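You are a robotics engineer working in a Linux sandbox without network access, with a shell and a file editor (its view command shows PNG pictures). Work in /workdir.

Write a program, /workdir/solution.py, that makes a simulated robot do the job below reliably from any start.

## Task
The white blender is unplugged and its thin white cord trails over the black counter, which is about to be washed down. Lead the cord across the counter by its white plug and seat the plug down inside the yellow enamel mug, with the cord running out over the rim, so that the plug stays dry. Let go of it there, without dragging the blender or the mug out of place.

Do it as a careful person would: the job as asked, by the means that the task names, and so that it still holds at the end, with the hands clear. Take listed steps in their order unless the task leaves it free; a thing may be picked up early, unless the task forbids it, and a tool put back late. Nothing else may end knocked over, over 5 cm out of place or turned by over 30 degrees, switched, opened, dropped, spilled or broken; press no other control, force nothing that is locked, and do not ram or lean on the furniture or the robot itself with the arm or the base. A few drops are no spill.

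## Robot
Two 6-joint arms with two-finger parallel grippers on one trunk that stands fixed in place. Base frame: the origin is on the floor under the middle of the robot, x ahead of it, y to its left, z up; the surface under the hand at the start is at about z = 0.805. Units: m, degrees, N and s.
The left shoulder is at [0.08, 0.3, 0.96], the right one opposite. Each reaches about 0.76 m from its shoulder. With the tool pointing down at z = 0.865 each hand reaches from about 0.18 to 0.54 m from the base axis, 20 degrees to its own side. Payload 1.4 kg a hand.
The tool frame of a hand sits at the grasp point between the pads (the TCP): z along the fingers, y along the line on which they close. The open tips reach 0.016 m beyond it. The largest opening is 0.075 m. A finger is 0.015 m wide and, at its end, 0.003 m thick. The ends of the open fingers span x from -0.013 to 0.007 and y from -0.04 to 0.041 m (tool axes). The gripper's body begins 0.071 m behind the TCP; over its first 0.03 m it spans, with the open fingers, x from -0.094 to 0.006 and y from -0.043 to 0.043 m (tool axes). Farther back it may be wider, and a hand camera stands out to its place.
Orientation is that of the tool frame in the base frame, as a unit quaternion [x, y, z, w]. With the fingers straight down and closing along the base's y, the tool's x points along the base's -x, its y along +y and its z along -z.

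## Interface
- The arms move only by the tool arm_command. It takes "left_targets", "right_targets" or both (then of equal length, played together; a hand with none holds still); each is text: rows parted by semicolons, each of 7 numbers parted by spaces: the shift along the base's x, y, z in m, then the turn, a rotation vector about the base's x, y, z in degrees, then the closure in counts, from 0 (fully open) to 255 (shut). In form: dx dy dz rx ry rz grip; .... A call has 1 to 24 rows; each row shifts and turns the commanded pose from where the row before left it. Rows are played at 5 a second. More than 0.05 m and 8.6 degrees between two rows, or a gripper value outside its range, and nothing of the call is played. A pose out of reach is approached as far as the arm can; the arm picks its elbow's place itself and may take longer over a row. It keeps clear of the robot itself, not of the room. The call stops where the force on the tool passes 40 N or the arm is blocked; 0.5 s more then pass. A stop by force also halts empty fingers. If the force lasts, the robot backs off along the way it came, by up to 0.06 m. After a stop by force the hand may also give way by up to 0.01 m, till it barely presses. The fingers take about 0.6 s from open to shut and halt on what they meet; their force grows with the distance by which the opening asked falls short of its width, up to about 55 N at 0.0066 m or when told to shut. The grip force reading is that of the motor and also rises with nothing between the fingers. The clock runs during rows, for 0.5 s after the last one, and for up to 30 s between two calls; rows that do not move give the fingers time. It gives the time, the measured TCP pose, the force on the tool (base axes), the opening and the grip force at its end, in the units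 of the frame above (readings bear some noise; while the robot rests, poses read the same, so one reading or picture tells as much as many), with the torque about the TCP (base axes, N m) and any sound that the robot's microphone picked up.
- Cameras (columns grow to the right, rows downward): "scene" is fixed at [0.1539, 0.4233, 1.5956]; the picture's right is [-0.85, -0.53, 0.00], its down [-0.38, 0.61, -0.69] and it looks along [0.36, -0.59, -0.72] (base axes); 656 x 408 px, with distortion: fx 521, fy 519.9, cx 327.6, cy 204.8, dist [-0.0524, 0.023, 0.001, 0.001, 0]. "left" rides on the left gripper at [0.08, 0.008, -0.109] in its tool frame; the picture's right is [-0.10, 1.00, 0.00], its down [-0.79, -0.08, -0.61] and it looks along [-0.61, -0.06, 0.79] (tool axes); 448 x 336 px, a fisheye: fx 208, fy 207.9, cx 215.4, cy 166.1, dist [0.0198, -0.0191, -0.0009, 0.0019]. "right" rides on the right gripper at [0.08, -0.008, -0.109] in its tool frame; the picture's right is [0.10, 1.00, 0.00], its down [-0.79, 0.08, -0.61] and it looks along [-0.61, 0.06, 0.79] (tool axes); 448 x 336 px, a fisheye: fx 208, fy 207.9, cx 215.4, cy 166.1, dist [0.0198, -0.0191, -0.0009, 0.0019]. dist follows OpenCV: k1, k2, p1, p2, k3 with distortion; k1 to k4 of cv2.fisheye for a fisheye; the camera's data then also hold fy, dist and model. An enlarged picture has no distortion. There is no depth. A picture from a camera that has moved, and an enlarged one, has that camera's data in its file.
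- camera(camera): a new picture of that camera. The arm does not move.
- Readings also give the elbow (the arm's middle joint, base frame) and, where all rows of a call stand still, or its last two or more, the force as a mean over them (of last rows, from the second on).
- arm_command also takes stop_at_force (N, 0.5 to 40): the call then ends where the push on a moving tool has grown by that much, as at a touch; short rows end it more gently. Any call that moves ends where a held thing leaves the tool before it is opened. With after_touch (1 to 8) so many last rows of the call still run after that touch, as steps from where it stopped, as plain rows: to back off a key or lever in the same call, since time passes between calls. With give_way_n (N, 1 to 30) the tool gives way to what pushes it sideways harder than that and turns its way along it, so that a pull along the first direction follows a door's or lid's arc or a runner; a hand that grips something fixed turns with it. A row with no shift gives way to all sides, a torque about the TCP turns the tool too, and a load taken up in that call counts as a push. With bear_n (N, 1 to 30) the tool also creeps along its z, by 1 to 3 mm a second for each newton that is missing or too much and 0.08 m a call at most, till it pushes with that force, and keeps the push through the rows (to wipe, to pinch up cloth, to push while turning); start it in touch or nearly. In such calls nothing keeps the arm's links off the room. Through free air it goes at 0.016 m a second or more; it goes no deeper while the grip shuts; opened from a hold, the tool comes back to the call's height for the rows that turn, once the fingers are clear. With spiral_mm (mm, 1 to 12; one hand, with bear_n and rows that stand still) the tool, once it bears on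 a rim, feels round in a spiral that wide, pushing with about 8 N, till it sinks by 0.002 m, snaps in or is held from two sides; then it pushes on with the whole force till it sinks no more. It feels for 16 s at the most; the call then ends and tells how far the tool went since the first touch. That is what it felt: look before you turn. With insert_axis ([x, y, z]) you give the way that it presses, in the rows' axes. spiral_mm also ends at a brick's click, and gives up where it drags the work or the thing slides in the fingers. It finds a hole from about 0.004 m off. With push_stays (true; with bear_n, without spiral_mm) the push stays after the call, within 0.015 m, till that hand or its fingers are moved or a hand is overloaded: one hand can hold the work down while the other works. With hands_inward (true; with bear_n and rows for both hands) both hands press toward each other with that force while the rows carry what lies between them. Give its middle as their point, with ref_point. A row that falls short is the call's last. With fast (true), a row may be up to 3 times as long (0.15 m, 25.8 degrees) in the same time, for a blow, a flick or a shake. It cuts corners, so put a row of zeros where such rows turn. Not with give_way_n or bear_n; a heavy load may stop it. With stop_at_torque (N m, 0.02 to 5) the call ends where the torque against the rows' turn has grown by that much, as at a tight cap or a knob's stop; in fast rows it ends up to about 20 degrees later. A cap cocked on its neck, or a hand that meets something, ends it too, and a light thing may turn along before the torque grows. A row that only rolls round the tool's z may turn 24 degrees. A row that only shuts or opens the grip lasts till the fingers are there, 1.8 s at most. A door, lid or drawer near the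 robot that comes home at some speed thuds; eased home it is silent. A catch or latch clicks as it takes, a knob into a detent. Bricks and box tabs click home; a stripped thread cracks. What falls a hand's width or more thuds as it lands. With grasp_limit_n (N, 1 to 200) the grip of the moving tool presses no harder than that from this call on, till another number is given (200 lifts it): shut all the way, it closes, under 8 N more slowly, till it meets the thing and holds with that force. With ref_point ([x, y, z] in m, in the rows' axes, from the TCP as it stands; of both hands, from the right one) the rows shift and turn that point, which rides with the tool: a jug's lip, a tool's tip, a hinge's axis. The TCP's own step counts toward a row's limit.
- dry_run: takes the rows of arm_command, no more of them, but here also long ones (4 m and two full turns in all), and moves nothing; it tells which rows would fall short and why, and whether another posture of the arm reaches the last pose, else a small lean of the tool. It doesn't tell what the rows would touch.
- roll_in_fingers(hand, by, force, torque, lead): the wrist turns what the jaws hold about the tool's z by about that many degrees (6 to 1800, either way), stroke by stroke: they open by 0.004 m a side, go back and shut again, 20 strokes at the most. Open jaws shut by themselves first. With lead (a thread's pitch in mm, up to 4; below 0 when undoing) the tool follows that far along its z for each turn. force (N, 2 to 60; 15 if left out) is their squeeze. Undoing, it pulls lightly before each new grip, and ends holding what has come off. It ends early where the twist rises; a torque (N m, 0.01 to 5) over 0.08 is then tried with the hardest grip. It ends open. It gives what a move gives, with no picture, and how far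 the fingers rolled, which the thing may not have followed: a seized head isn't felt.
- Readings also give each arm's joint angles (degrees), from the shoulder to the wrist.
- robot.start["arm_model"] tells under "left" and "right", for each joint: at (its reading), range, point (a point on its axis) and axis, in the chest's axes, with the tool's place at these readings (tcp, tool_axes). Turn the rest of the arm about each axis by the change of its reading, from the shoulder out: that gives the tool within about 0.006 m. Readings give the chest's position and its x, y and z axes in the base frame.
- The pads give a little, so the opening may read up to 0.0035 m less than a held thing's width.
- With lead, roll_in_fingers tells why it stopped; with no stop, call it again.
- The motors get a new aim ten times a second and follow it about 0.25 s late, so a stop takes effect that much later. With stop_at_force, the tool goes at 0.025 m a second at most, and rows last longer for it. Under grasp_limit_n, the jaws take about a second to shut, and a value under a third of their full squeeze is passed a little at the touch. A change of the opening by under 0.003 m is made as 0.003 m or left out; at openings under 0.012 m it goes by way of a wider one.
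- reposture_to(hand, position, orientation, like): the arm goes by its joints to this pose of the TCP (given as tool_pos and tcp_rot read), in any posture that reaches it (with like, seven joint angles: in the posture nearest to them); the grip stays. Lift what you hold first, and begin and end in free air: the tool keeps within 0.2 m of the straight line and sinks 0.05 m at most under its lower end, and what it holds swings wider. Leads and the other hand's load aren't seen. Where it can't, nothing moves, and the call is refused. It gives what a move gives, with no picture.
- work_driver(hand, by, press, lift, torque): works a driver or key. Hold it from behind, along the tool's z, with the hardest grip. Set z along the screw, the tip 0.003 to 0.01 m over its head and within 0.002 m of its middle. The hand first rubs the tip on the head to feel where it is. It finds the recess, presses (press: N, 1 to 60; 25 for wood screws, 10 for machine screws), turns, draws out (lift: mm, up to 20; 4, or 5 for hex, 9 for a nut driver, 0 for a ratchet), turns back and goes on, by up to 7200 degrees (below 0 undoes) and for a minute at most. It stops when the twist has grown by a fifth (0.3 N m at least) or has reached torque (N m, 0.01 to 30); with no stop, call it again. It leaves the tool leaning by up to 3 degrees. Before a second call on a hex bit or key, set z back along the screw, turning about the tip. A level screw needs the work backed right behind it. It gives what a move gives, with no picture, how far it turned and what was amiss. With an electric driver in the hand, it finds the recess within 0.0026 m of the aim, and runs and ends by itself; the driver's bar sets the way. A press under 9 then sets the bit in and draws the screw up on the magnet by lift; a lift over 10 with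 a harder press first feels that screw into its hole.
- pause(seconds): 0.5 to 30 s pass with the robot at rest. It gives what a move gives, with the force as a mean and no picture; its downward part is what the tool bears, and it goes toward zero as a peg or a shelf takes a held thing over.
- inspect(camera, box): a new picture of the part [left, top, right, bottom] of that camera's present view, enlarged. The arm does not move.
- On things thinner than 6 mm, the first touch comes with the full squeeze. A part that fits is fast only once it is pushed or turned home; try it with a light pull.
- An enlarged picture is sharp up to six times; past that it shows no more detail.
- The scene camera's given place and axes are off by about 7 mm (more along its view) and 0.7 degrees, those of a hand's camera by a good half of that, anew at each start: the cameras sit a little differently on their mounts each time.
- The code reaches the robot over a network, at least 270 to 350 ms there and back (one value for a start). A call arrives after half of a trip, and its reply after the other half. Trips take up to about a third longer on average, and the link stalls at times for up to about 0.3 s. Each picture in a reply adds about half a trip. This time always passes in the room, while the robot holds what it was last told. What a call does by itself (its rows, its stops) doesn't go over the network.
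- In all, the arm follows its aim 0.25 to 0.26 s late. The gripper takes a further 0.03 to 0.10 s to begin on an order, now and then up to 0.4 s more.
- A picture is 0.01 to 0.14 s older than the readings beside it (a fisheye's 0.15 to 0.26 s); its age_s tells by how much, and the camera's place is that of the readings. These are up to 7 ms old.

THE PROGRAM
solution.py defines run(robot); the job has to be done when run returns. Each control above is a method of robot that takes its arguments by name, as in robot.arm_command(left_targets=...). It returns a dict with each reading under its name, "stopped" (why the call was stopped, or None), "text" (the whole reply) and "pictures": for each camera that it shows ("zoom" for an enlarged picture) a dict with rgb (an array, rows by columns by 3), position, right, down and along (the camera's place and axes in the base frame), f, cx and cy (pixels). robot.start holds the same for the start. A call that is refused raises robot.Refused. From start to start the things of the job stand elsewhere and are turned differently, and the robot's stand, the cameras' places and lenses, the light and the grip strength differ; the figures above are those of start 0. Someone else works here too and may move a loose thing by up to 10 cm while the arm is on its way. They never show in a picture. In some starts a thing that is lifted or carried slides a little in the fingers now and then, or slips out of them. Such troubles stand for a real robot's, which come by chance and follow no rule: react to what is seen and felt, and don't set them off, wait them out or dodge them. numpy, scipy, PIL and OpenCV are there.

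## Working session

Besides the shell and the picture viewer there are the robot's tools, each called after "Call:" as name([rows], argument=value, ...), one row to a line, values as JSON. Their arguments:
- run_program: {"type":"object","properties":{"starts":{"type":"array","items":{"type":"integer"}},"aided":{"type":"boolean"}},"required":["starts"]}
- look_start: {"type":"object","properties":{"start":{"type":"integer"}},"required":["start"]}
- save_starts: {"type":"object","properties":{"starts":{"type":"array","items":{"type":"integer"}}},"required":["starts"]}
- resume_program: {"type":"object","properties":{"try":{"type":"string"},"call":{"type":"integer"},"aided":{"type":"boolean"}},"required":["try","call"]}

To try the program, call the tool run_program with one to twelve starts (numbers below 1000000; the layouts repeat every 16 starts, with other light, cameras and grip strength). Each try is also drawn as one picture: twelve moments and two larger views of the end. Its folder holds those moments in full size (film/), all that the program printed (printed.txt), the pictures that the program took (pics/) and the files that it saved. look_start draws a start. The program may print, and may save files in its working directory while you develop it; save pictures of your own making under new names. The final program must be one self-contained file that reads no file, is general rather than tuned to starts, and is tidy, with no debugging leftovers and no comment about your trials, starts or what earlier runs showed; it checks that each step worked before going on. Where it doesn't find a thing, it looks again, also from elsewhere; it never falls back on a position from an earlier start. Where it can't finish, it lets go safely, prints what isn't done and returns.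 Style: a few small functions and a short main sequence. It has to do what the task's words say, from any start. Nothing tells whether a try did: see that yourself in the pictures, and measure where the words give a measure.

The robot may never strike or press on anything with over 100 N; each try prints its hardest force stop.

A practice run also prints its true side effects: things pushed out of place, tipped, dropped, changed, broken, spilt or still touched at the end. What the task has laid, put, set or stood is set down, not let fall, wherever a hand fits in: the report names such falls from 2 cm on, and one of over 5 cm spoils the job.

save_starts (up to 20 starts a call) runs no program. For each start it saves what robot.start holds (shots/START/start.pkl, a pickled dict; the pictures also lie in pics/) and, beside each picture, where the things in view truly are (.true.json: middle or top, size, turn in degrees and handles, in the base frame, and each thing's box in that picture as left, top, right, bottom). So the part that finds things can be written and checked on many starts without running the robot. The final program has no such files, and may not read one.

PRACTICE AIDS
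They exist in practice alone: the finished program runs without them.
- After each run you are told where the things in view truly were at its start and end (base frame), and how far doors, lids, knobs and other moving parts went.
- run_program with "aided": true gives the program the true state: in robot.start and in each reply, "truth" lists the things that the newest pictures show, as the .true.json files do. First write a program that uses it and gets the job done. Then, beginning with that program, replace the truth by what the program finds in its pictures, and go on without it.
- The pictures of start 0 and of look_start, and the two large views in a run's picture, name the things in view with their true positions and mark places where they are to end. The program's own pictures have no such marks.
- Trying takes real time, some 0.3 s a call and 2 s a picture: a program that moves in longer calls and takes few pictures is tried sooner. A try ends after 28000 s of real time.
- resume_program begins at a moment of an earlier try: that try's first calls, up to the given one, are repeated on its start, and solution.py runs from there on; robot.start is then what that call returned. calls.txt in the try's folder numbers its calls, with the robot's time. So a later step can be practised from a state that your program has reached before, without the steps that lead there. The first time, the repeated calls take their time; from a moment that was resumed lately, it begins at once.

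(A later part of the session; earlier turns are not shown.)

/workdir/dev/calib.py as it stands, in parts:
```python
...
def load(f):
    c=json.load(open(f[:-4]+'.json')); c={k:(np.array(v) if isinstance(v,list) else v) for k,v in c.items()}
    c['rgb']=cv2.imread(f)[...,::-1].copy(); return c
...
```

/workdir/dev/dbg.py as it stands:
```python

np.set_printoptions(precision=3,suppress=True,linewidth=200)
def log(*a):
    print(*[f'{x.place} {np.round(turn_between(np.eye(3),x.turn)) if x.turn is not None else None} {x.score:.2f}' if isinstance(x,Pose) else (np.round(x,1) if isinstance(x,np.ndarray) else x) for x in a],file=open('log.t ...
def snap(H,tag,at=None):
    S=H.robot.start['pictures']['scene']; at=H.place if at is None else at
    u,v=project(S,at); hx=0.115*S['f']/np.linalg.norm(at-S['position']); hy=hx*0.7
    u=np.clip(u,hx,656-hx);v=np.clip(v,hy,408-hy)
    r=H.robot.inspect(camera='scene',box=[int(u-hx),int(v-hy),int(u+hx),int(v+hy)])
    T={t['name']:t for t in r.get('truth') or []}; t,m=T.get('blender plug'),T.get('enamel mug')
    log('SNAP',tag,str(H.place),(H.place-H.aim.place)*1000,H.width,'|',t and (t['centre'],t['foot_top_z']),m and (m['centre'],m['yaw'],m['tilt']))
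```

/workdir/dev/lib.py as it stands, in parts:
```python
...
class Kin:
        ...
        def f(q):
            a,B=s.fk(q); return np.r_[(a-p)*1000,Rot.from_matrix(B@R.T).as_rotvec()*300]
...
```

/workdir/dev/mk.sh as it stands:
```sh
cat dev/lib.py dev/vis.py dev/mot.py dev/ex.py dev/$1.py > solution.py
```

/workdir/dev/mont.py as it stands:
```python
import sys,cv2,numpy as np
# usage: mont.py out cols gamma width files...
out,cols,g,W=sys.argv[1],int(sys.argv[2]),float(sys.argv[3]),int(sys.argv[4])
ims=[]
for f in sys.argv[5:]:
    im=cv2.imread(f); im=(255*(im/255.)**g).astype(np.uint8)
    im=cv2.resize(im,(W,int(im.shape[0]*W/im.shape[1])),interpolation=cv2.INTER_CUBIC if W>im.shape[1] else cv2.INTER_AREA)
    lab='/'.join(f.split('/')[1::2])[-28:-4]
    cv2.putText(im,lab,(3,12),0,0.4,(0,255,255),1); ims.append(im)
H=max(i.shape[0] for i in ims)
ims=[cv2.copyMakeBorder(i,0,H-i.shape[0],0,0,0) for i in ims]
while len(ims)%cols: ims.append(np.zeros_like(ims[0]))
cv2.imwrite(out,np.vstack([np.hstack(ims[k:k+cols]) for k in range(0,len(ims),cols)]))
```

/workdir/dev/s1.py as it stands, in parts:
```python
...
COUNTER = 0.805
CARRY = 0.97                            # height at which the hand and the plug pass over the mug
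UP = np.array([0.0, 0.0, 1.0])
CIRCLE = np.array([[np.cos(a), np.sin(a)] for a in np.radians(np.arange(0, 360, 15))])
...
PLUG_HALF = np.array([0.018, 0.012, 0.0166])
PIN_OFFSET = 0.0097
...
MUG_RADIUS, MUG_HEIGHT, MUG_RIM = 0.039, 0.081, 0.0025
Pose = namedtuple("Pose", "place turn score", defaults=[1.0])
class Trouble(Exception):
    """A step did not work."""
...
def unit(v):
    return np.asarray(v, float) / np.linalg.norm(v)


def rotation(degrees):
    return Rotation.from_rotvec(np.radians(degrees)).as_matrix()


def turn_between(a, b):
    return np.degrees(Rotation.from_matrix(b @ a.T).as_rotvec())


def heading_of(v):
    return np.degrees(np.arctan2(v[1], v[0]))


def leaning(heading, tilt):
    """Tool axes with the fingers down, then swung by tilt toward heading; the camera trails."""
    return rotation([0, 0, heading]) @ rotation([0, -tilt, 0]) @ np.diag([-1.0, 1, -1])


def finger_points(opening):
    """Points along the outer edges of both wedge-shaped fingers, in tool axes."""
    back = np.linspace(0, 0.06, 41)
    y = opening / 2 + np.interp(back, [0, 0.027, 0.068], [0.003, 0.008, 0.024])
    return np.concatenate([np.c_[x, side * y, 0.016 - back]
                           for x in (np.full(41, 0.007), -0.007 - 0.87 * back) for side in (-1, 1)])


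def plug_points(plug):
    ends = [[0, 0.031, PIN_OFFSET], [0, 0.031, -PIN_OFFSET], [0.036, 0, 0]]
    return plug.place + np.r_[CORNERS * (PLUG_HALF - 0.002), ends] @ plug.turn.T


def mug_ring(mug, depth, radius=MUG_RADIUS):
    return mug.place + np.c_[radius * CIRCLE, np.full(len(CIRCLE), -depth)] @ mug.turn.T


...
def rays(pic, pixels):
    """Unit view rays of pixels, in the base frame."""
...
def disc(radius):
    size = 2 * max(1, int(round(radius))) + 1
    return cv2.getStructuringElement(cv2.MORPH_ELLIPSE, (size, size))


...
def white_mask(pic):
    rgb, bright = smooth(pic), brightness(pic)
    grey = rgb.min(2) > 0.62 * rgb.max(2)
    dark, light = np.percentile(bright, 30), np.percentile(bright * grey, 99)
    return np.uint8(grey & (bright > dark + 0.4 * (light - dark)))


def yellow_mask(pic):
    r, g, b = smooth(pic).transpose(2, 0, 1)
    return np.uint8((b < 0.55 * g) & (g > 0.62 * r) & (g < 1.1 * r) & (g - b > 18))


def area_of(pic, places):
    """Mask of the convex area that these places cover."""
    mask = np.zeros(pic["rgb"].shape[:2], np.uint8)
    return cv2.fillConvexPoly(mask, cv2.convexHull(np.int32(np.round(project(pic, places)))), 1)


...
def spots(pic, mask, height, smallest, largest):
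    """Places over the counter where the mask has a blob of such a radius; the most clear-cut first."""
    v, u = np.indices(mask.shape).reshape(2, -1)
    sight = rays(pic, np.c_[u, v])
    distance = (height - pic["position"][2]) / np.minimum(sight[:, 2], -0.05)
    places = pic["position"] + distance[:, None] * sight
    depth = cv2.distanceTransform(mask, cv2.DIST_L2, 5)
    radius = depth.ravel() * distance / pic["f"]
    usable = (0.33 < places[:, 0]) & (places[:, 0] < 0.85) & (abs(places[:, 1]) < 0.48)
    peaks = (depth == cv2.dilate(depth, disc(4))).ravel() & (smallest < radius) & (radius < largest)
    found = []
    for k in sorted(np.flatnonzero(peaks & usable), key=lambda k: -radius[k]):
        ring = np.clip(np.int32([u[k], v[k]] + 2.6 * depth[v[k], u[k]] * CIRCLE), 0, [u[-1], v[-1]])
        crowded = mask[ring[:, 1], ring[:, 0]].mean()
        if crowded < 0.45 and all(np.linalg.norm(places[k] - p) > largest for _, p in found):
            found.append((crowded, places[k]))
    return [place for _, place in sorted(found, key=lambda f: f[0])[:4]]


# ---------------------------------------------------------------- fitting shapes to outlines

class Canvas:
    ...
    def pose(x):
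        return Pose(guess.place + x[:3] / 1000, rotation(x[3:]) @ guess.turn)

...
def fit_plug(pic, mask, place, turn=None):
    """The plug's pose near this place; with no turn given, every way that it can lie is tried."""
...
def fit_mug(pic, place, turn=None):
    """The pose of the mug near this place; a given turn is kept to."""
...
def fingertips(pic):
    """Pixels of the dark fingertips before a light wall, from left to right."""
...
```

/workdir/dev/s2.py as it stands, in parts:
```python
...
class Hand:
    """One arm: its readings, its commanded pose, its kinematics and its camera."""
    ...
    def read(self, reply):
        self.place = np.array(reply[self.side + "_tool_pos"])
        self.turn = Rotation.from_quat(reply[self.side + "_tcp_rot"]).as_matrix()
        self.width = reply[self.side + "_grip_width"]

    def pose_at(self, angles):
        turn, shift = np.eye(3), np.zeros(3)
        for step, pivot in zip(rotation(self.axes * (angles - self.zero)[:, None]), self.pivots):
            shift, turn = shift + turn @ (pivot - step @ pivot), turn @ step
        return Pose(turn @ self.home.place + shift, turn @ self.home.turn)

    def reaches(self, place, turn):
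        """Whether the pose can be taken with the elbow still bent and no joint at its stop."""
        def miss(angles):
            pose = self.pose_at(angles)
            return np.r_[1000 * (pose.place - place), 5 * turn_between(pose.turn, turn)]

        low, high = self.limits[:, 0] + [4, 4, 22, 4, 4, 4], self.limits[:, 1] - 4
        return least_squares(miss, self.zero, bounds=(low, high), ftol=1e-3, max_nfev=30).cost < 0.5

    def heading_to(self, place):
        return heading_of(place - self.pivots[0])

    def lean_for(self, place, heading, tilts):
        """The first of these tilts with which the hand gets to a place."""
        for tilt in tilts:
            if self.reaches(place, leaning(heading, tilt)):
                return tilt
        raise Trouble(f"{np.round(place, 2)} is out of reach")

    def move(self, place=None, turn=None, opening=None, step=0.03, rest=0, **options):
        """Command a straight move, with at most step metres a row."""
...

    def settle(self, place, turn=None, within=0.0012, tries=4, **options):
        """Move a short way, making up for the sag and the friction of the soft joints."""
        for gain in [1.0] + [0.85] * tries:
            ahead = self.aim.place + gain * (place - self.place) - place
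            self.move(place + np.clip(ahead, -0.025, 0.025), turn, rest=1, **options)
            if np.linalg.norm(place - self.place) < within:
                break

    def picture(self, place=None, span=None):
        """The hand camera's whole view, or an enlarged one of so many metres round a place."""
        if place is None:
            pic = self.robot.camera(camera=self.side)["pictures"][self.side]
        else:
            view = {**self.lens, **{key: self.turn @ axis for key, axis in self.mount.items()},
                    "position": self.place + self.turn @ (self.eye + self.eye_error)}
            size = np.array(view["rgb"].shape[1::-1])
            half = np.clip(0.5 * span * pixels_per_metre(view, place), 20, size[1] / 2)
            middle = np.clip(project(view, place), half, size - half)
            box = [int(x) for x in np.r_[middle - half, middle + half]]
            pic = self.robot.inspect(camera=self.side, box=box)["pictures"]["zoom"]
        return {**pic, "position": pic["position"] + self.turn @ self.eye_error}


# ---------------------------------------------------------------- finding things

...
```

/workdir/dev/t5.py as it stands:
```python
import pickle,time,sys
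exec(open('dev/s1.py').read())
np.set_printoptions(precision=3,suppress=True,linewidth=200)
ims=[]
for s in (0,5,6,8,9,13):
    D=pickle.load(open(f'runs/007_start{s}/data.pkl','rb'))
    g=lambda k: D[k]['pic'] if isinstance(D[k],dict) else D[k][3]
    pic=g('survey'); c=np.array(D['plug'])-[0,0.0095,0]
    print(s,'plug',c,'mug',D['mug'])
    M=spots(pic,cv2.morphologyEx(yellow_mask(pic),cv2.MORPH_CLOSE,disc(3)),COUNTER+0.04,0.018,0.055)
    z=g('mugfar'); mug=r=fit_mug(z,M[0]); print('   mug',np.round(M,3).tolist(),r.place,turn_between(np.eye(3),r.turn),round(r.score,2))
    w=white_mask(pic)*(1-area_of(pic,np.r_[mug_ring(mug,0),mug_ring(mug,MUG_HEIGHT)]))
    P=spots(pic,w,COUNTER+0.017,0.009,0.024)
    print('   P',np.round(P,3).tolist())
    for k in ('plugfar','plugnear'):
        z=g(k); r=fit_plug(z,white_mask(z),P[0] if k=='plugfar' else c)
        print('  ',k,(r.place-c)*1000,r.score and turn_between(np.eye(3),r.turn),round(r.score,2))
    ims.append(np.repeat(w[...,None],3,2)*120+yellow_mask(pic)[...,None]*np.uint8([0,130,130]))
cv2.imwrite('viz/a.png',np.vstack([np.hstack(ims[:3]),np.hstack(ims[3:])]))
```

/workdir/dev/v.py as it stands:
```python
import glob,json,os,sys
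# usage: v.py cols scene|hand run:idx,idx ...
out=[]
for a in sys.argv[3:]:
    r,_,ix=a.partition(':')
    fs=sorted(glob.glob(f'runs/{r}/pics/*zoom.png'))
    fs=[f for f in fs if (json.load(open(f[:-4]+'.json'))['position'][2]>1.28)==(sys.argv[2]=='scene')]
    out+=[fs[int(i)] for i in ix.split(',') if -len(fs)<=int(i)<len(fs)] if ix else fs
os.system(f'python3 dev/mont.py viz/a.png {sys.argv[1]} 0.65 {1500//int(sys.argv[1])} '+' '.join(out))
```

Call:
run_program(starts=[12], aided=true)

```text
start 12: the program ran to its end; ended at 56 s after 34 calls; force stops 0; side effects: none; picture: runs/014_start12/film.png
truly, at the start (base frame, m): blender plug middle [0.55, -0.053, 0.822], turned 95.0 degrees; enamel mug middle [0.461, 0.229, 0.845], turned -158.0 degrees; slice of bread middle [0.449, -0.47, 0.825]; slice of bread middle [0.449, -0.47, 0.812]; corner cupboard door bolt middle [0.372, 0.31, 0.657], slid to 0.0 (shut 0.0, open 0.03); corner cupboard latch middle [0.37, 0.233, 0.604], turned to -0.0 degrees (shut 0.0, open 90.0); aluminium beaker middle [0.52, -0.585, 0.86], turned -90.0 degrees; coffee maker switch middle [0.7, 0.314, 0.821], turned to -12.0 degrees (shut -12.0, open 12.0); sandwich press switch middle [0.629, -0.53, 0.833], turned to -7.0 degrees (shut -7.0, open 7.0); blender dial middle [0.703, 0.101, 0.872], turned to 0.0 degrees (shut 0.0, open 100.0); sandwich press plate middle [0.743, -0.42, 0.898], turned to -0.0 degrees (shut 0.0, open 100.0); coffee carafe middle [0.762, 0.311, 0.904], turned -144.0 degrees; aluminium beaker middle [0.51, -0.67, 0.86], turned -90.0 degrees; sandwich press middle [0.766, -0.42, 0.839], turned -90.0 degrees; coffee maker middle [0.81, 0.329, 0.955], turned -82.0 degrees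; blender middle [0.8, 0.115, 0.893], turned -82.0 degrees
truly, at the end (base frame, m): blender plug middle [0.55, -0.053, 0.822], turned 95.0 degrees; enamel mug middle [0.461, 0.229, 0.845], turned -158.0 degrees; corner cupboard door bolt middle [0.372, 0.31, 0.657], slid to 0.0 (shut 0.0, open 0.03); blender cord middle [0.79, -0.108, 0.815]; blender dial middle [0.703, 0.101, 0.872], turned to 0.0 degrees (shut 0.0, open 100.0); corner cupboard latch middle [0.37, 0.233, 0.604], turned to -0.0 degrees (shut 0.0, open 90.0); coffee maker switch middle [0.7, 0.314, 0.821], turned to -12.0 degrees (shut -12.0, open 12.0); blender middle [0.8, 0.115, 0.893], turned -82.0 degrees; blender rotor middle [0.8, 0.115, 0.987], turned to 0.0 degrees (shut 0.0, open 360.0); sandwich press cord middle [0.895, -0.212, 0.884]; sandwich press plate middle [0.743, -0.42, 0.898], turned to -0.0 degrees (shut 0.0, open 100.0); coffee carafe middle [0.762, 0.311, 0.904], turned -144.0 degrees; sandwich press middle [0.766, -0.42, 0.839], turned -90.0 degrees; blender jug middle [0.797, 0.145, 1.079], turned 96.0 degrees; sandwich press switch middle [0.629, -0.53, 0.833], turned to -7.0 degrees (shut -7.0, open 7.0); coffee maker middle [0.81, 0.329, 0.955], turned -82.0 degrees
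truly, parts that move: corner cupboard door bolt slides from 0 (shut) to 30 (open) mm: 0 at the start, 0 to 0 on the way, 0 at the end; corner cupboard latch turns from 0 (shut) to 90 (open) degrees: -0 at the start, -0 to -0 on the way, -0 at the end; coffee maker switch turns from -12 (shut) to 12 (open) degrees: -12 at the start, -12 to -12 on the way, -12 at the end; sandwich press switch turns from -7 (shut) to 7 (open) degrees: -7 at the start, -7 to -7 on the way, -7 at the end; blender dial turns from 0 (shut) to 100 (open) degrees: 0 at the start, 0 to 0 on the way, 0 at the end; sandwich press plate turns from 0 (shut) to 100 (open) degrees: -0 at the start, -0 to -0 on the way, -0 at the end; blender rotor turns from 0 (shut) to 360 (open) degrees: 0 at the start, 0 to 0 on the way, 0 at the end
```

```bash
cd /workdir; cat runs/014_start12/log.txt
```

```text
[0. 0. 0.] 1 1 moved [ 1.6  1.1 -2.1] off [-3.2 -4.6 11.5] dq [0. 0. 0.] err [-3.4  4.  -1.4]
[  0.   0. -10.] 1 1 moved [ -3.7  -1.1 -31.9] off [ -6.9  -5.7 -10.4] dq [ 0.3  1.6 -1.5] err [-6.2 14.4 -6.8]
[  0.   0. -10.] 1 1 moved [ 1.6  1.  -3.9] off [-5.3 -4.7 -4.3] dq [-4.9 12.2 -7.3] err [-3.   6.8 -3.1]
[  0.   0. -10.] 1 1 moved [ -1.4  -0.6 -10.3] off [-6.7 -5.3 -4.6] dq [-1.6  5.4 -3.8] err [-2.7  5.9 -2.5]
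[ 0.  0. 10.] 1 1 moved [ 1.   0.2 11.6] off [-5.7 -5.1 -3. ] dq [ 1.6 -5.4  3.8] err [-3.7  7.9 -3.6]
[ 0.  0. 10.] 1 1 moved [ 1.2  0.3 16.7] off [-4.5 -4.8  3.7] dq [  4.9 -12.2   7.3] err [-7.7 14.3 -7. ]
[ 0.  0. 10.] 1 1 moved [ 0.9 -0.2 13.4] off [-3.6 -5.   7.1] dq [-0.3 -1.6  1.5] err [-4.6  7.5 -3.3]
[  0.   0. -10.] 5 1 moved [ -2.1   0.1 -21.6] off [-5.7 -4.9 -4.5] dq [ 0.3  1.6 -1.5] err [-6.5 13.6 -6.5]
[  0.   0. -10.] 5 1 moved [-0.6 -0.3 -9. ] off [-6.3 -5.2 -3.5] dq [-4.9 12.2 -7.3] err [-3.2  7.  -3. ]
[  0.   0. -10.] 5 1 moved [ -0.3  -0.1 -11.5] off [-6.6 -5.3 -5. ] dq [-1.6  5.4 -3.8] err [-2.6  5.9 -2.5]
[ 0.  0. 10.] 5 1 moved [ 0.7  0.6 11.2] off [-5.9 -4.7 -3.8] dq [ 1.6 -5.4  3.8] err [-3.6  7.7 -3.6]
[ 0.  0. 10.] 5 1 moved [ 1.3  0.3 18. ] off [-4.6 -4.4  4.2] dq [  4.9 -12.2   7.3] err [-7.9 14.7 -7.3]
[ 0.  0. 10.] 5 1 moved [ 0.2 -0.4 12.8] off [-4.4 -4.8  7. ] dq [-0.3 -1.6  1.5] err [-4.9  8.2 -3.5]
[3. 0. 0.] 1 1 moved [ 1.8 -0.2 -0.8] off [-5.6 -5.   6.2] dq [ 0.1  0.  -0.4] err [-3.5  5.3 -1.9]
[3. 0. 0.] 1 1 moved [0.  0.  0.1] off [-8.6 -5.   6.3] dq [ 0.1 -0.  -0.4] err [-3.6  5.3 -1.5]
[3. 0. 0.] 1 1 moved [ 1.9 -0.4 -2.9] off [-9.7 -5.4  3.4] dq [ 0.1  0.  -0.4] err [-2.3  3.2 -0.5]
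[-3.  0.  0.] 1 1 moved [-2.   0.2  0. ] off [-8.7 -5.2  3.4] dq [-0.1 -0.   0.4] err [-2.6  3.8 -0.6]
[-3.  0.  0.] 1 1 moved [-5.  -1.  -9.7] off [-10.7  -6.2  -6.3] dq [-0.1  0.   0.4] err [-6.6 14.2 -6.1]
[-3.  0.  0.] 1 1 moved [-3.1 -0.6 -1. ] off [-10.8  -6.8  -7.3] dq [-0.1 -0.   0.4] err [-8.8 18.8 -8.8]
[3. 0. 0.] 6 1 moved [ 4.5  1.5 12.3] off [-9.3 -5.3  5. ] dq [ 0.1  0.  -0.4] err [-7.8 14.1 -6.3]
[3. 0. 0.] 6 1 moved [3.5 0.4 0.9] off [-8.8 -4.9  5.9] dq [ 0.1 -0.  -0.4] err [-5.3  8.8 -3.5]
[3. 0. 0.] 6 1 moved [ 1.6 -0.3 -0.7] off [-10.2  -5.2   5.2] dq [ 0.1  0.  -0.4] err [-3.3  4.8 -1.2]
[-3.  0.  0.] 6 1 moved [-2.8 -0.5 -7.9] off [-10.   -5.7  -2.7] dq [-0.1 -0.   0.4] err [-3.2  6.4 -1.9]
[-3.  0.  0.] 6 1 moved [-3.6 -0.1 -4. ] off [-10.6  -5.8  -6.7] dq [-0.1  0.   0.4] err [-6.  13.2 -5.7]
[-3.  0.  0.] 6 1 moved [-2.4 -0.8  0.4] off [-10.   -6.6  -6.3] dq [-0.1 -0.   0.4] err [-8.4 17.8 -8.3]
[ 3.  0. -5.] 1 0 moved [1.9 0.8 1. ] off [-11.1  -5.8  -0.3] dq [ 0.6  0.  -0.7] err [-8.9 17.2 -7.7]
[ 3.  0. -5.] 1 0 moved [3.9 0.4 2.4] off [-10.2  -5.4   7.1] dq [ 0.6 -0.  -0.7] err [-9.  15.9 -7. ]
[ 3.  0. -5.] 1 0 moved [ 2.2  0.  -5.7] off [-11.   -5.4   6.4] dq [ 0.6  0.  -0.7] err [-8.6 15.3 -6.4]
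[-3.  0. -5.] 1 0 moved [ -4.3   0.4 -19.1] off [-12.3  -5.   -7.7] dq [ 0.5 -0.  -0. ] err [-10.2  21.6 -10.2]
[-3.  0. -5.] 1 0 moved [-0.3 -0.4 -2.7] off [-9.6 -5.4 -5.4] dq [-5.5 12.1 -6.5] err [-6.2 13.2 -6.4]
[0. 0. 0.] 1 10 moved [-0.2 -0.1 -0.1] off [-9.8 -5.5 -5.5] dq [0. 0. 0.] err [-6.2 13.2 -6.4]
[0. 0. 0.] 1 10 moved [0. 0. 0.] off [-9.8 -5.5 -5.5] dq [0. 0. 0.] err [-6.2 13.2 -6.4]
```

```bash
cd /workdir; cat > dev/t6.py <<'E'
import pickle,types
exec(open('dev/s1.py').read()); exec(open('dev/s2.py').read())
np.set_printoptions(precision=3,suppress=True,linewidth=200)
R=types.SimpleNamespace(start=pickle.load(open('shots/12/start.pkl','rb')))
H=Hand(R,'right'); print(H.limits,H.zero); print(H.pivots); print(H.axes)
def ik(p,T):
    r=least_squares(lambda a:(lambda q:np.r_[1000*(q.place-p),5*turn_between(q.turn,T)])(H.pose_at(a)),H.zero); return r.x,r.cost
for p,ts in (((0.558,-0.066,0.84),(15,18,21,24,27,30,35)),((0.664,-0.062,0.84),(42,45,48,51,55)),((0.56,-0.163,0.84),(9,12,15,18,21,25)),((0.55,-0.1,0.92),(18,25,30))):
    for t in ts: print(p,t,*ik(np.array(p),leaning(0,t)))
for e in range(0,60,10):
    a=H.zero.copy(); a[2]=e; a[3]=0; q=H.pose_at(a); w=q.place-q.turn[:,2]*np.linalg.norm(H.home.place-H.pivots[3]); print(e,np.linalg.norm(w-H.pivots[1]),end='; ')
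E
python3 dev/t6.py
```

```text
[[-148.  173.]
 [ -88.  118.]
 [   2.  175.]
 [ -88.   88.]
 [   2.  178.]
 [-118.  118.]] [-0.27 26.7  93.44 59.99 90.52 -0.31]
[[ 0.06  -0.3    0.919]
 [ 0.08  -0.3    0.96 ]
 [ 0.199 -0.301  1.196]
 [ 0.441 -0.302  1.125]
 [ 0.48  -0.302  1.051]
 [ 0.441 -0.302  1.015]]
[[ 0.     0.     1.   ]
 [ 0.005  1.     0.   ]
 [ 0.005  1.     0.   ]
 [ 0.005  1.     0.   ]
 [-1.     0.005  0.002]
 [-0.002 -0.009 -1.   ]]
(0.558, -0.066, 0.84) 15 [25.182 76.341 13.737 75.24  96.319 24.394] 32.912249063969305
(0.558, -0.066, 0.84) 18 [25.598 73.055 20.262 70.35  97.679 24.498] 8.027482693421377e-23
(0.558, -0.066, 0.84) 21 [26.015 63.869 38.846 58.251 99.05  24.498] 1.8776738084204424e-20
(0.558, -0.066, 0.84) 24 [ 26.442  59.01   48.724  50.53  100.442  24.435] 1.519237624713309e-25
(0.558, -0.066, 0.84) 27 [ 26.878  55.292  56.425  43.842 101.851  24.306] 5.271336791558282e-26
(0.558, -0.066, 0.84) 30 [ 27.323  52.221  62.968  37.655 103.275  24.107] 7.429406216746378e-26
(0.558, -0.066, 0.84) 35 [ 28.079  48.074  72.295  27.923 105.671  23.607] 7.387986129557243e-19
(0.664, -0.062, 0.84) 42 [ 24.366  80.006  13.737  46.761 106.022  18.576] 0.5512063292270025
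(0.664, -0.062, 0.84) 45 [ 24.697  69.691  35.951  32.101 107.193  18.015] 2.4804819025752065e-26
(0.664, -0.062, 0.84) 48 [ 25.023  65.413  46.058  23.347 108.33   17.347] 9.270982944781187e-21
(0.664, -0.062, 0.84) 51 [ 25.346  62.535  53.508  15.818 109.441  16.6  ] 6.520161599154574e-23
(0.664, -0.062, 0.84) 55 [ 25.769  59.868  61.384   6.614 110.872  15.477] 1.8773550890379072e-22
(0.56, -0.163, 0.84) 9 [14.827 76.132 13.737 81.16  92.298 14.656] 2.1598756323675263
(0.56, -0.163, 0.84) 12 [15.079 65.192 35.513 67.695 93.106 14.766] 1.0411953057863816e-22
(0.56, -0.163, 0.84) 15 [15.338 59.385 46.845 59.279 93.932 14.841] 3.9647593637561985e-26
(0.56, -0.163, 0.84) 18 [15.606 55.048 55.306 52.268 94.775 14.879] 1.7585461396007464e-21
(0.56, -0.163, 0.84) 21 [15.882 51.447 62.405 45.883 95.635 14.878] 9.787692358090379e-25
(0.56, -0.163, 0.84) 25 [16.264 47.384 70.606 37.893 96.804 14.812] 1.5250569130645572e-25
(0.55, -0.1, 0.92) 18 [22.597 67.043 13.736 82.15  96.822 21.579] 4.224520815296968
(0.55, -0.1, 0.92) 25 [23.518 49.611 48.193 59.045 99.716 21.527] 2.415147355989944e-26
(0.55, -0.1, 0.92) 30 [ 24.204  43.271  60.682  48.276 101.837  21.272] 6.008509949999562e-21
0 0.5053322477255064; 10 0.5048661109381948; 20 0.5005652858365145; 30 0.49246270415546883; 40 0.48062042732049315; 50 0.46512921024612447; 
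```

```bash
cd /workdir; python3 dev/v.py 6 hand 012_start3:12,13,14,15,17,18,19,21,22
```

```text
(no output)
```

View /workdir/viz/a.png

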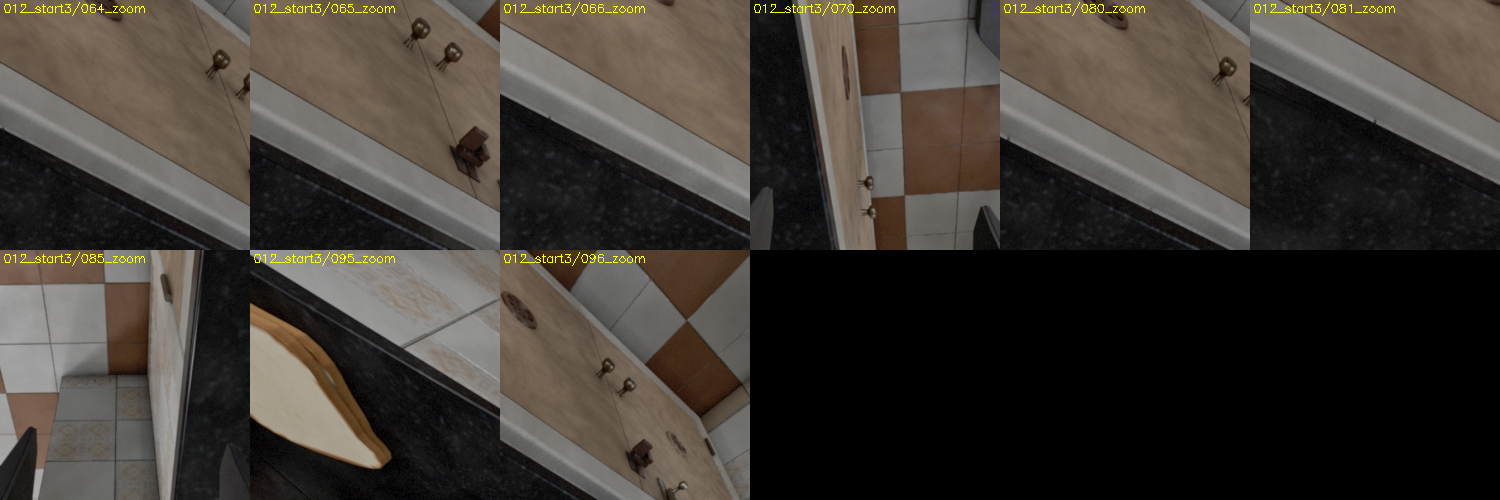

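```bash
cd /workdir; python3 - <<'E'
s=open('dev/s1.py').read()
old=s[s.index("    found = []\n    for k in sorted(np.flatnonzero"):s.index("# ---------------------------------------------------------------- fitting")]
new='''    thick = (radius > 0.4 * smallest).reshape(mask.shape)
    found = []
    for k in sorted(np.flatnonzero(peaks & usable), key=lambda k: -radius[k]):
        ring = np.clip(np.int32([u[k], v[k]] + 2.6 * depth[v[k], u[k]] * CIRCLE), 0, [u[-1], v[-1]])
        crowded = thick[ring[:, 1], ring[:, 0]]
        is_strip = any((crowded & np.roll(crowded, half)).any() for half in (11, 12))
        if not is_strip and all(np.linalg.norm(places[k] - place) > largest for _, place in found):
            found.append((crowded.sum(), places[k]))
    return [place for _, place in sorted(found, key=lambda f: f[0])[:3]]


'''
open('dev/s1.py','w').write(s.replace(old,new))
s=open('dev/s2.py').read()
s=s.replace("[4, 4, 22, 4, 4, 4]","[4, 4, 42, 4, 4, 4]").replace("with the elbow still bent","with the elbow well bent")
old=s[s.index("    def settle("):s.index("    def picture(")]
new='''    def approach(self, place, way, gaps, turn=None):
        """Come up to a place in stages, each making up for what the soft joints lag.

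        It keeps to one direction, since a joint that has to turn back first sticks."""
        for gap in gaps:
            lag = np.clip(self.aim.place - self.place, -0.03, 0.03)
            self.move(place - gap * unit(way) + lag, turn, step=0.008, rest=1)
            log('  appr', gap, (self.place - place + gap * unit(way)) * 1000)

'''
s=s.replace(old,new)
s=s[:s.index("# ---------------------------------------------------------------- finding things")]
open('dev/s2.py','w').write(s)
E
cat > dev/s3.py <<'E'
# ---------------------------------------------------------------- finding things

def calibrate(hand):
    """Find where the camera truly sits on the hand, from the fingertips seen before the wall."""
    for y, tilt in ((0.28, 78), (0.33, 88), (0.22, 70)):
        hand.move([0.45, np.copysign(y, hand.pivots[0, 1]), 1.15], leaning(0, tilt), opening=0.075, step=0.045)
        pic = hand.picture(hand.place + hand.turn @ [0.003, 0, 0.005], 0.115)
        pixels = fingertips(pic)
        if len(pixels) == 2:
            tips = [[0.0065, side * (hand.width / 2 + 0.0017), 0.016] for side in (-1, 1)]
            across = [np.eye(3) - np.outer(ray, ray) for ray in rays(pic, pixels) @ hand.turn]
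            error = np.linalg.solve(sum(across), sum(a @ tip for a, tip in zip(across, tips))) - hand.eye
            log('cal', hand.side, error * 1000)
            if np.linalg.norm(error) < 0.022:
                hand.eye_error = error
                return


def park(hand):
    """Take the hand up and out to its own side."""
    hand.move(np.r_[hand.aim.place[:2], max(hand.aim.place[2], CARRY)], step=0.045)
    hand.move([0.36, np.copysign(0.42, hand.pivots[0, 1]), 1.1], leaning(0, 40), step=0.045)


def see_mug(hand, place, turn=None):
    """The mug's pose, if it stands near this place."""
    pic = hand.picture(place - 0.035 * UP, 0.18)
    mug = fit_mug(pic, place, turn)
    log('mug', mug); keep('mug', pic, place, turn, mug)
    if mug.score > 0.55 and abs(mug.place[2] - COUNTER - MUG_HEIGHT) < 0.04 and mug.turn[2, 2] > 0.97:
        return mug


def mug_in_view(hand):
    pic = hand.picture()
    for place in spots(pic, cv2.morphologyEx(yellow_mask(pic), cv2.MORPH_CLOSE, disc(3)), COUNTER + 0.04, 0.016, 0.06):
        mug = see_mug(hand, place + 0.035 * UP)
        if mug:
            return mug


def see_plug(hand, place, turn=None):
    """The plug's pose, if it is near this place."""
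    pic = hand.picture(place, 0.11)
    plug = fit_plug(pic, white_mask(pic), place, turn)
    log('plug', plug); keep('held' if hand.grip == 255 else 'plug', pic, place, turn, plug)
    if plug.score > 0.5 and abs(plug.place[2] - place[2]) < 0.04:
        return plug


def plug_in_view(hand, mug):
    """The plug's pose, if it is seen lying on the counter."""
    pic = hand.picture()
    beside_mug = white_mask(pic) & ~area_of(pic, np.r_[mug_ring(mug, 0), mug_ring(mug, MUG_HEIGHT)])
    for place in spots(pic, beside_mug, COUNTER + PLUG_HALF[2], 0.009, 0.024):
        plug = see_plug(hand, place)
        if plug and plug.score > 0.6 and abs(plug.turn[2, 0]) < 0.6:
            return plug


def survey(hand, views=4):
    """Look over the counter from one side after another; returns the mug, and the plug if it lies there."""
    side, mug, plug = np.sign(hand.pivots[0, 1]), None, None
    for x, y, heading, tilt in ((0.44, 0.12, 20, 30), (0.42, -0.02, 40, 35), (0.44, 0.25, 0, 35), (0.52, 0.05, 20, 40))[:views]:
        hand.move([x, side * y, 1.03], leaning(-side * heading, tilt), opening=0.075, step=0.045)
        mug = mug or mug_in_view(hand)
        plug = mug and plug_in_view(hand, mug)
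        if plug:
            break
    if not mug:
        raise Trouble("the mug was not found")
    return mug, plug


# ---------------------------------------------------------------- steps

def grasp_pose(plug, tilt):
    """Tool pose on the cord's half of the block, with the fingers' straight edge passing beside the pins."""
    sides = np.r_[plug.turn.T[1:], -plug.turn.T[1:]]
    up = sides[sides[:, 2].argmax()]
    frame = np.c_[plug.turn[:, 0], np.cross(up, plug.turn[:, 0]), up]
    angle, depth = np.radians(tilt), 0.002
    along = 0.0042 / np.cos(angle) + (PIN_OFFSET + depth) * np.tan(angle)
    turn = frame @ leaning(0, tilt)
    return Pose(plug.place + frame @ [along, 0, -depth] - turn @ [0.007, 0, 0.016], turn)


def pick_up(hand, plug):
    """Grip the plug, lift it, and return its pose in tool axes."""
    heading = heading_of(plug.turn[:, 0])
    ahead = rotation([0, 0, heading])[:, 0]
    tilt = hand.lean_for(np.r_[plug.place[:2], COUNTER + 0.035] + 0.01 * ahead, heading, range(0, 55, 2))
    hand.move(np.r_[plug.place[:2], CARRY] - 0.08 * ahead, leaning(heading, tilt + 4), opening=0.075)
    hand.move(np.r_[plug.place[:2], COUNTER + 0.11] - 0.055 * ahead, leaning(heading, tilt))
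    for gaps in ((0.05, 0.03, 0.017), (0.008, 0.0)):
        plug = see_plug(hand, plug.place, plug.turn)
        if not plug:
            raise Trouble("the plug is not where it was")
        grasp = grasp_pose(plug, tilt)
        hand.approach(grasp.place, ahead - UP, gaps, grasp.turn)
    log('tilt', tilt, 'rot', turn_between(grasp.turn, hand.turn))
    hand.move(opening=0, grasp_limit_n=25, rest=2)
    log('shut', hand.width, (hand.place - grasp.place) * 1000)
    if not 0.019 < hand.width < 0.037:
        raise Trouble("the fingers did not close on the plug's block")
    held = Pose((plug.place - hand.place) @ hand.turn, hand.turn.T @ plug.turn)
    held = in_hand(hand, held)
    hand.move(hand.aim.place + 0.055 * UP - 0.015 * ahead, step=0.006)
    return in_hand(hand, held)


def in_hand(hand, held):
    """Where the plug now sits between the fingers."""
    if hand.width < 0.015:
        raise Trouble("the plug has slipped out")
    plug = see_plug(hand, hand.place + hand.turn @ held.place, hand.turn @ held.turn)
    if plug:
        new = Pose((plug.place - hand.place) @ hand.turn, hand.turn.T @ plug.turn)
        log('held', new.place * 1000, 'slid', (new.place - held.place) * 1000, turn_between(held.turn, new.turn), hand.width)
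        return new
    return held


def go_over(hand, mug, tilts):
    """Bring the hand over the mug, following the mug if it has been moved, and return the mug's pose."""
    for _ in range(4):
        heading = hand.heading_to(mug.place)
        ahead = rotation([0, 0, heading])[:, 0]
        place = np.r_[mug.place[:2], CARRY] - 0.05 * ahead
        hand.move(place, leaning(heading, hand.lean_for(place, heading, tilts)), step=0.02)
        seen = see_mug(hand, mug.place)
        if seen and np.linalg.norm((seen.place - mug.place)[:2]) < 0.035:
            return seen
        if not seen:
            hand.move(place - 0.08 * ahead + 0.02 * UP, leaning(heading, 40), step=0.02)
        mug = seen or mug_in_view(hand)
        if not mug:
            break
    raise Trouble("the mug is not where it was")


def deepest_fit(points):
    """The lowest place, from the middle of the rim, at which points carried by the tool keep off the mug's wall."""
    place = None
    for height in np.arange(0.02, -0.03, -0.002):
        inside = points[points[:, 2] + height < 0.002]
        (x, y), radius = cv2.minEnclosingCircle(np.float32(1000 * inside[:, :2]))
        if place is not None and radius > 33:
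            break
        place = np.array([-x / 1000, -y / 1000, height])
    return place


def put_in(hand, held, mug):
    """Lower the plug into the mug nose first, let go and draw back."""
    heading = hand.heading_to(mug.place)
    turn = leaning(heading, hand.lean_for(mug.place, heading, range(75, 50, -5)))
    spot = deepest_fit(np.r_[finger_points(hand.width + 0.008), plug_points(held)] @ turn.T)
    log('spot', spot * 1000)
    hand.move(mug.place + mug.turn @ np.r_[spot[:2], 0.075], mug.turn @ turn, step=0.015)
    seen = see_mug(hand, mug.place, mug.turn)
    if not seen or np.linalg.norm(seen.place - mug.place) > 0.02:
        raise Trouble("the mug is not where it was")
    log('again', (seen.place - mug.place) * 1000)
    mug = seen
    hand.approach(mug.place + mug.turn @ spot, -mug.turn[:, 2], (0.06, 0.053, 0.046, 0.034, 0.022, 0.01, 0))
    snap(hand, 'down')
    hand.move(opening=hand.width + 0.011, rest=3)
    hand.move(hand.aim.place + 0.06 * UP - 0.05 * hand.turn[:, 2], step=0.008)
    snap(hand, 'open', mug.place)
    return mug


def cord_runs_in(hand, mug):
    pic = hand.picture(mug.place, 0.15)
    keep('cord', pic, mug.place, mug.turn, mug)
    return True


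def seat(hand, mug):
    """Ease the plug down past the rim with the shut fingertips."""
    hand.move(opening=0)
    mug = go_over(hand, mug, range(35, 80, 5))
    if not cord_runs_in(hand, mug):
        raise Trouble("the cord does not run into the mug")
    heading = hand.heading_to(mug.place)
    turn = mug.turn @ leaning(heading, hand.lean_for(mug.place + 0.03 * UP, heading, range(20, 70, 3)))
    log('push tilt', np.degrees(np.arccos(-turn[2, 2])))
    bottom = mug.place - 0.027 * mug.turn[:, 2] - turn @ [0.007, 0, 0.016]
    hand.move(bottom + 0.07 * UP, turn, step=0.015)
    hand.approach(bottom, -mug.turn[:, 2], (0.05, 0.04, 0.03, 0.02, 0.01, 0))
    snap(hand, 'push')
    hand.move(hand.aim.place + 0.085 * UP, step=0.005)
    mug = go_over(hand, mug, range(35, 80, 5))
    snap(hand, 'end', mug.place)
    if not cord_runs_in(hand, mug):
        raise Trouble("the cord does not run into the mug")


def let_go(hand, rest):
    """Lay the plug back where it was taken from, if it is still held, and raise the open hand."""
    if hand.grip == 255 and hand.width > 0.015 and rest:
        if hand.place[2] > rest.place[2] + 0.02:
            hand.move(np.r_[hand.aim.place[:2], CARRY], step=0.015)
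            hand.move(np.r_[rest.place[:2], CARRY], rest.turn, step=0.02)
            hand.approach(rest.place + 0.003 * UP, -UP, (0.05, 0.025, 0.01, 0))
    hand.move(opening=0.075, rest=3)
    hand.move(np.r_[hand.aim.place[:2] - 0.03 * hand.turn[:2, 2], CARRY + 0.02], step=0.015)


def nearest(hands, places):
    """The hand that has least far to reach for these places; the other one is taken out of the way."""
    hand, other = sorted(hands, key=lambda h: max(np.linalg.norm((p - h.pivots[0])[:2]) for p in places))
    park(other)
    if not hand.eye_error.any():
        calibrate(hand)
    return hand


def run(robot):
    hands = Hand(robot, "right"), Hand(robot, "left")
    hand = hands[0]
    park(hands[1])
    calibrate(hand)
    for _ in range(4):
        rest = None
        try:
            mug, plug = survey(hand)
            if plug:
                rest = grasp_pose(plug, 45)
                held = pick_up(hand, plug)
                hand.move(np.r_[hand.aim.place[:2], CARRY] - [0.02, 0, 0], rotation([0, -6, 0]) @ hand.aim.turn, step=0.012)
                held = in_hand(hand, held)
                mug = go_over(hand, mug, range(55, 80, 5))
                held = in_hand(hand, held)
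                mug = put_in(hand, held, mug)
            hand = nearest(hands, [mug.place])
            seat(hand, mug)
            if not survey(hand, views=2)[1]:
                print("The plug is in the mug.")
                return
        except Trouble as trouble:
            print("Trying again:", trouble)
            log("TROUBLE", trouble)
            let_go(hand, rest)
            hand = nearest(hands, [np.array([0.5, -0.1, 0])])
    print("Not done: the plug is not in the mug.")
E
cat >> dev/dbg.py <<'E'
import pickle
_n=[0]
def keep(kind,pic,place,turn,res):
    _n[0]+=1; pickle.dump((pic,place,turn,tuple(res)),open(f'k{_n[0]:03d}_{kind}.pkl','wb'))
E
echo 'cat dev/s1.py dev/dbg.py dev/s2.py dev/s3.py $1 > solution.py; python3 -c "import solution"' > dev/mk.sh; sh dev/mk.sh; python3 dev/t5.py | grep -v -e plugfar -e plugnear
```

```text
0 plug [ 0.55  -0.163  0.822] mug [0.548 0.056 0.845]
   mug [[0.527, 0.029, 0.845]] [0.556 0.065 0.879] [-0.977 -1.781 -0.052] 0.93
   P [[0.565, -0.157, 0.822], [0.364, 0.022, 0.822], [0.749, 0.089, 0.822]]
5 plug [ 0.6   -0.112  0.822] mug [0.502 0.119 0.845]
   mug [[0.5, 0.116, 0.845]] [0.506 0.131 0.904] [ 2.599 -3.287 -0.087] 0.94
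   P [[0.627, -0.093, 0.822], [0.41, -0.145, 0.822]]
6 plug [ 0.65  -0.062  0.822] mug [0.552 0.176 0.845]
   mug [[0.491, 0.105, 0.845]] [0.522 0.164 0.864] [-1.843  1.922 -0.046] 0.83
   P [[0.617, -0.073, 0.822], [0.736, 0.411, 0.822], [0.755, 0.136, 0.822]]
8 plug [ 0.55  -0.111  0.822] mug [0.625 0.012 0.845]
   mug [[0.565, -0.02, 0.845]] [ 0.608 -0.004  0.88 ] [1.433 1.288 0.382] 0.83
   P [[0.519, -0.122, 0.822], [0.717, 0.102, 0.822]]
9 plug [ 0.55  -0.062  0.822] mug [0.52  0.223 0.845]
   mug [[0.528, 0.215, 0.845]] [0.536 0.229 0.9  ] [ 3.831 -1.838  0.025] 0.89
   P [[0.566, -0.047, 0.822], [0.821, 0.18, 0.822], [0.374, 0.03, 0.822]]
13 plug [ 0.65  -0.163  0.822] mug [ 0.666 -0.033  0.845]
   mug [[0.641, -0.043, 0.845]] [ 0.659 -0.026  0.898] [ 0.531 -3.004 -0.029] 0.91
   P [[0.678, -0.153, 0.822], [0.334, -0.005, 0.822], [0.37, -0.075, 0.822]]
```

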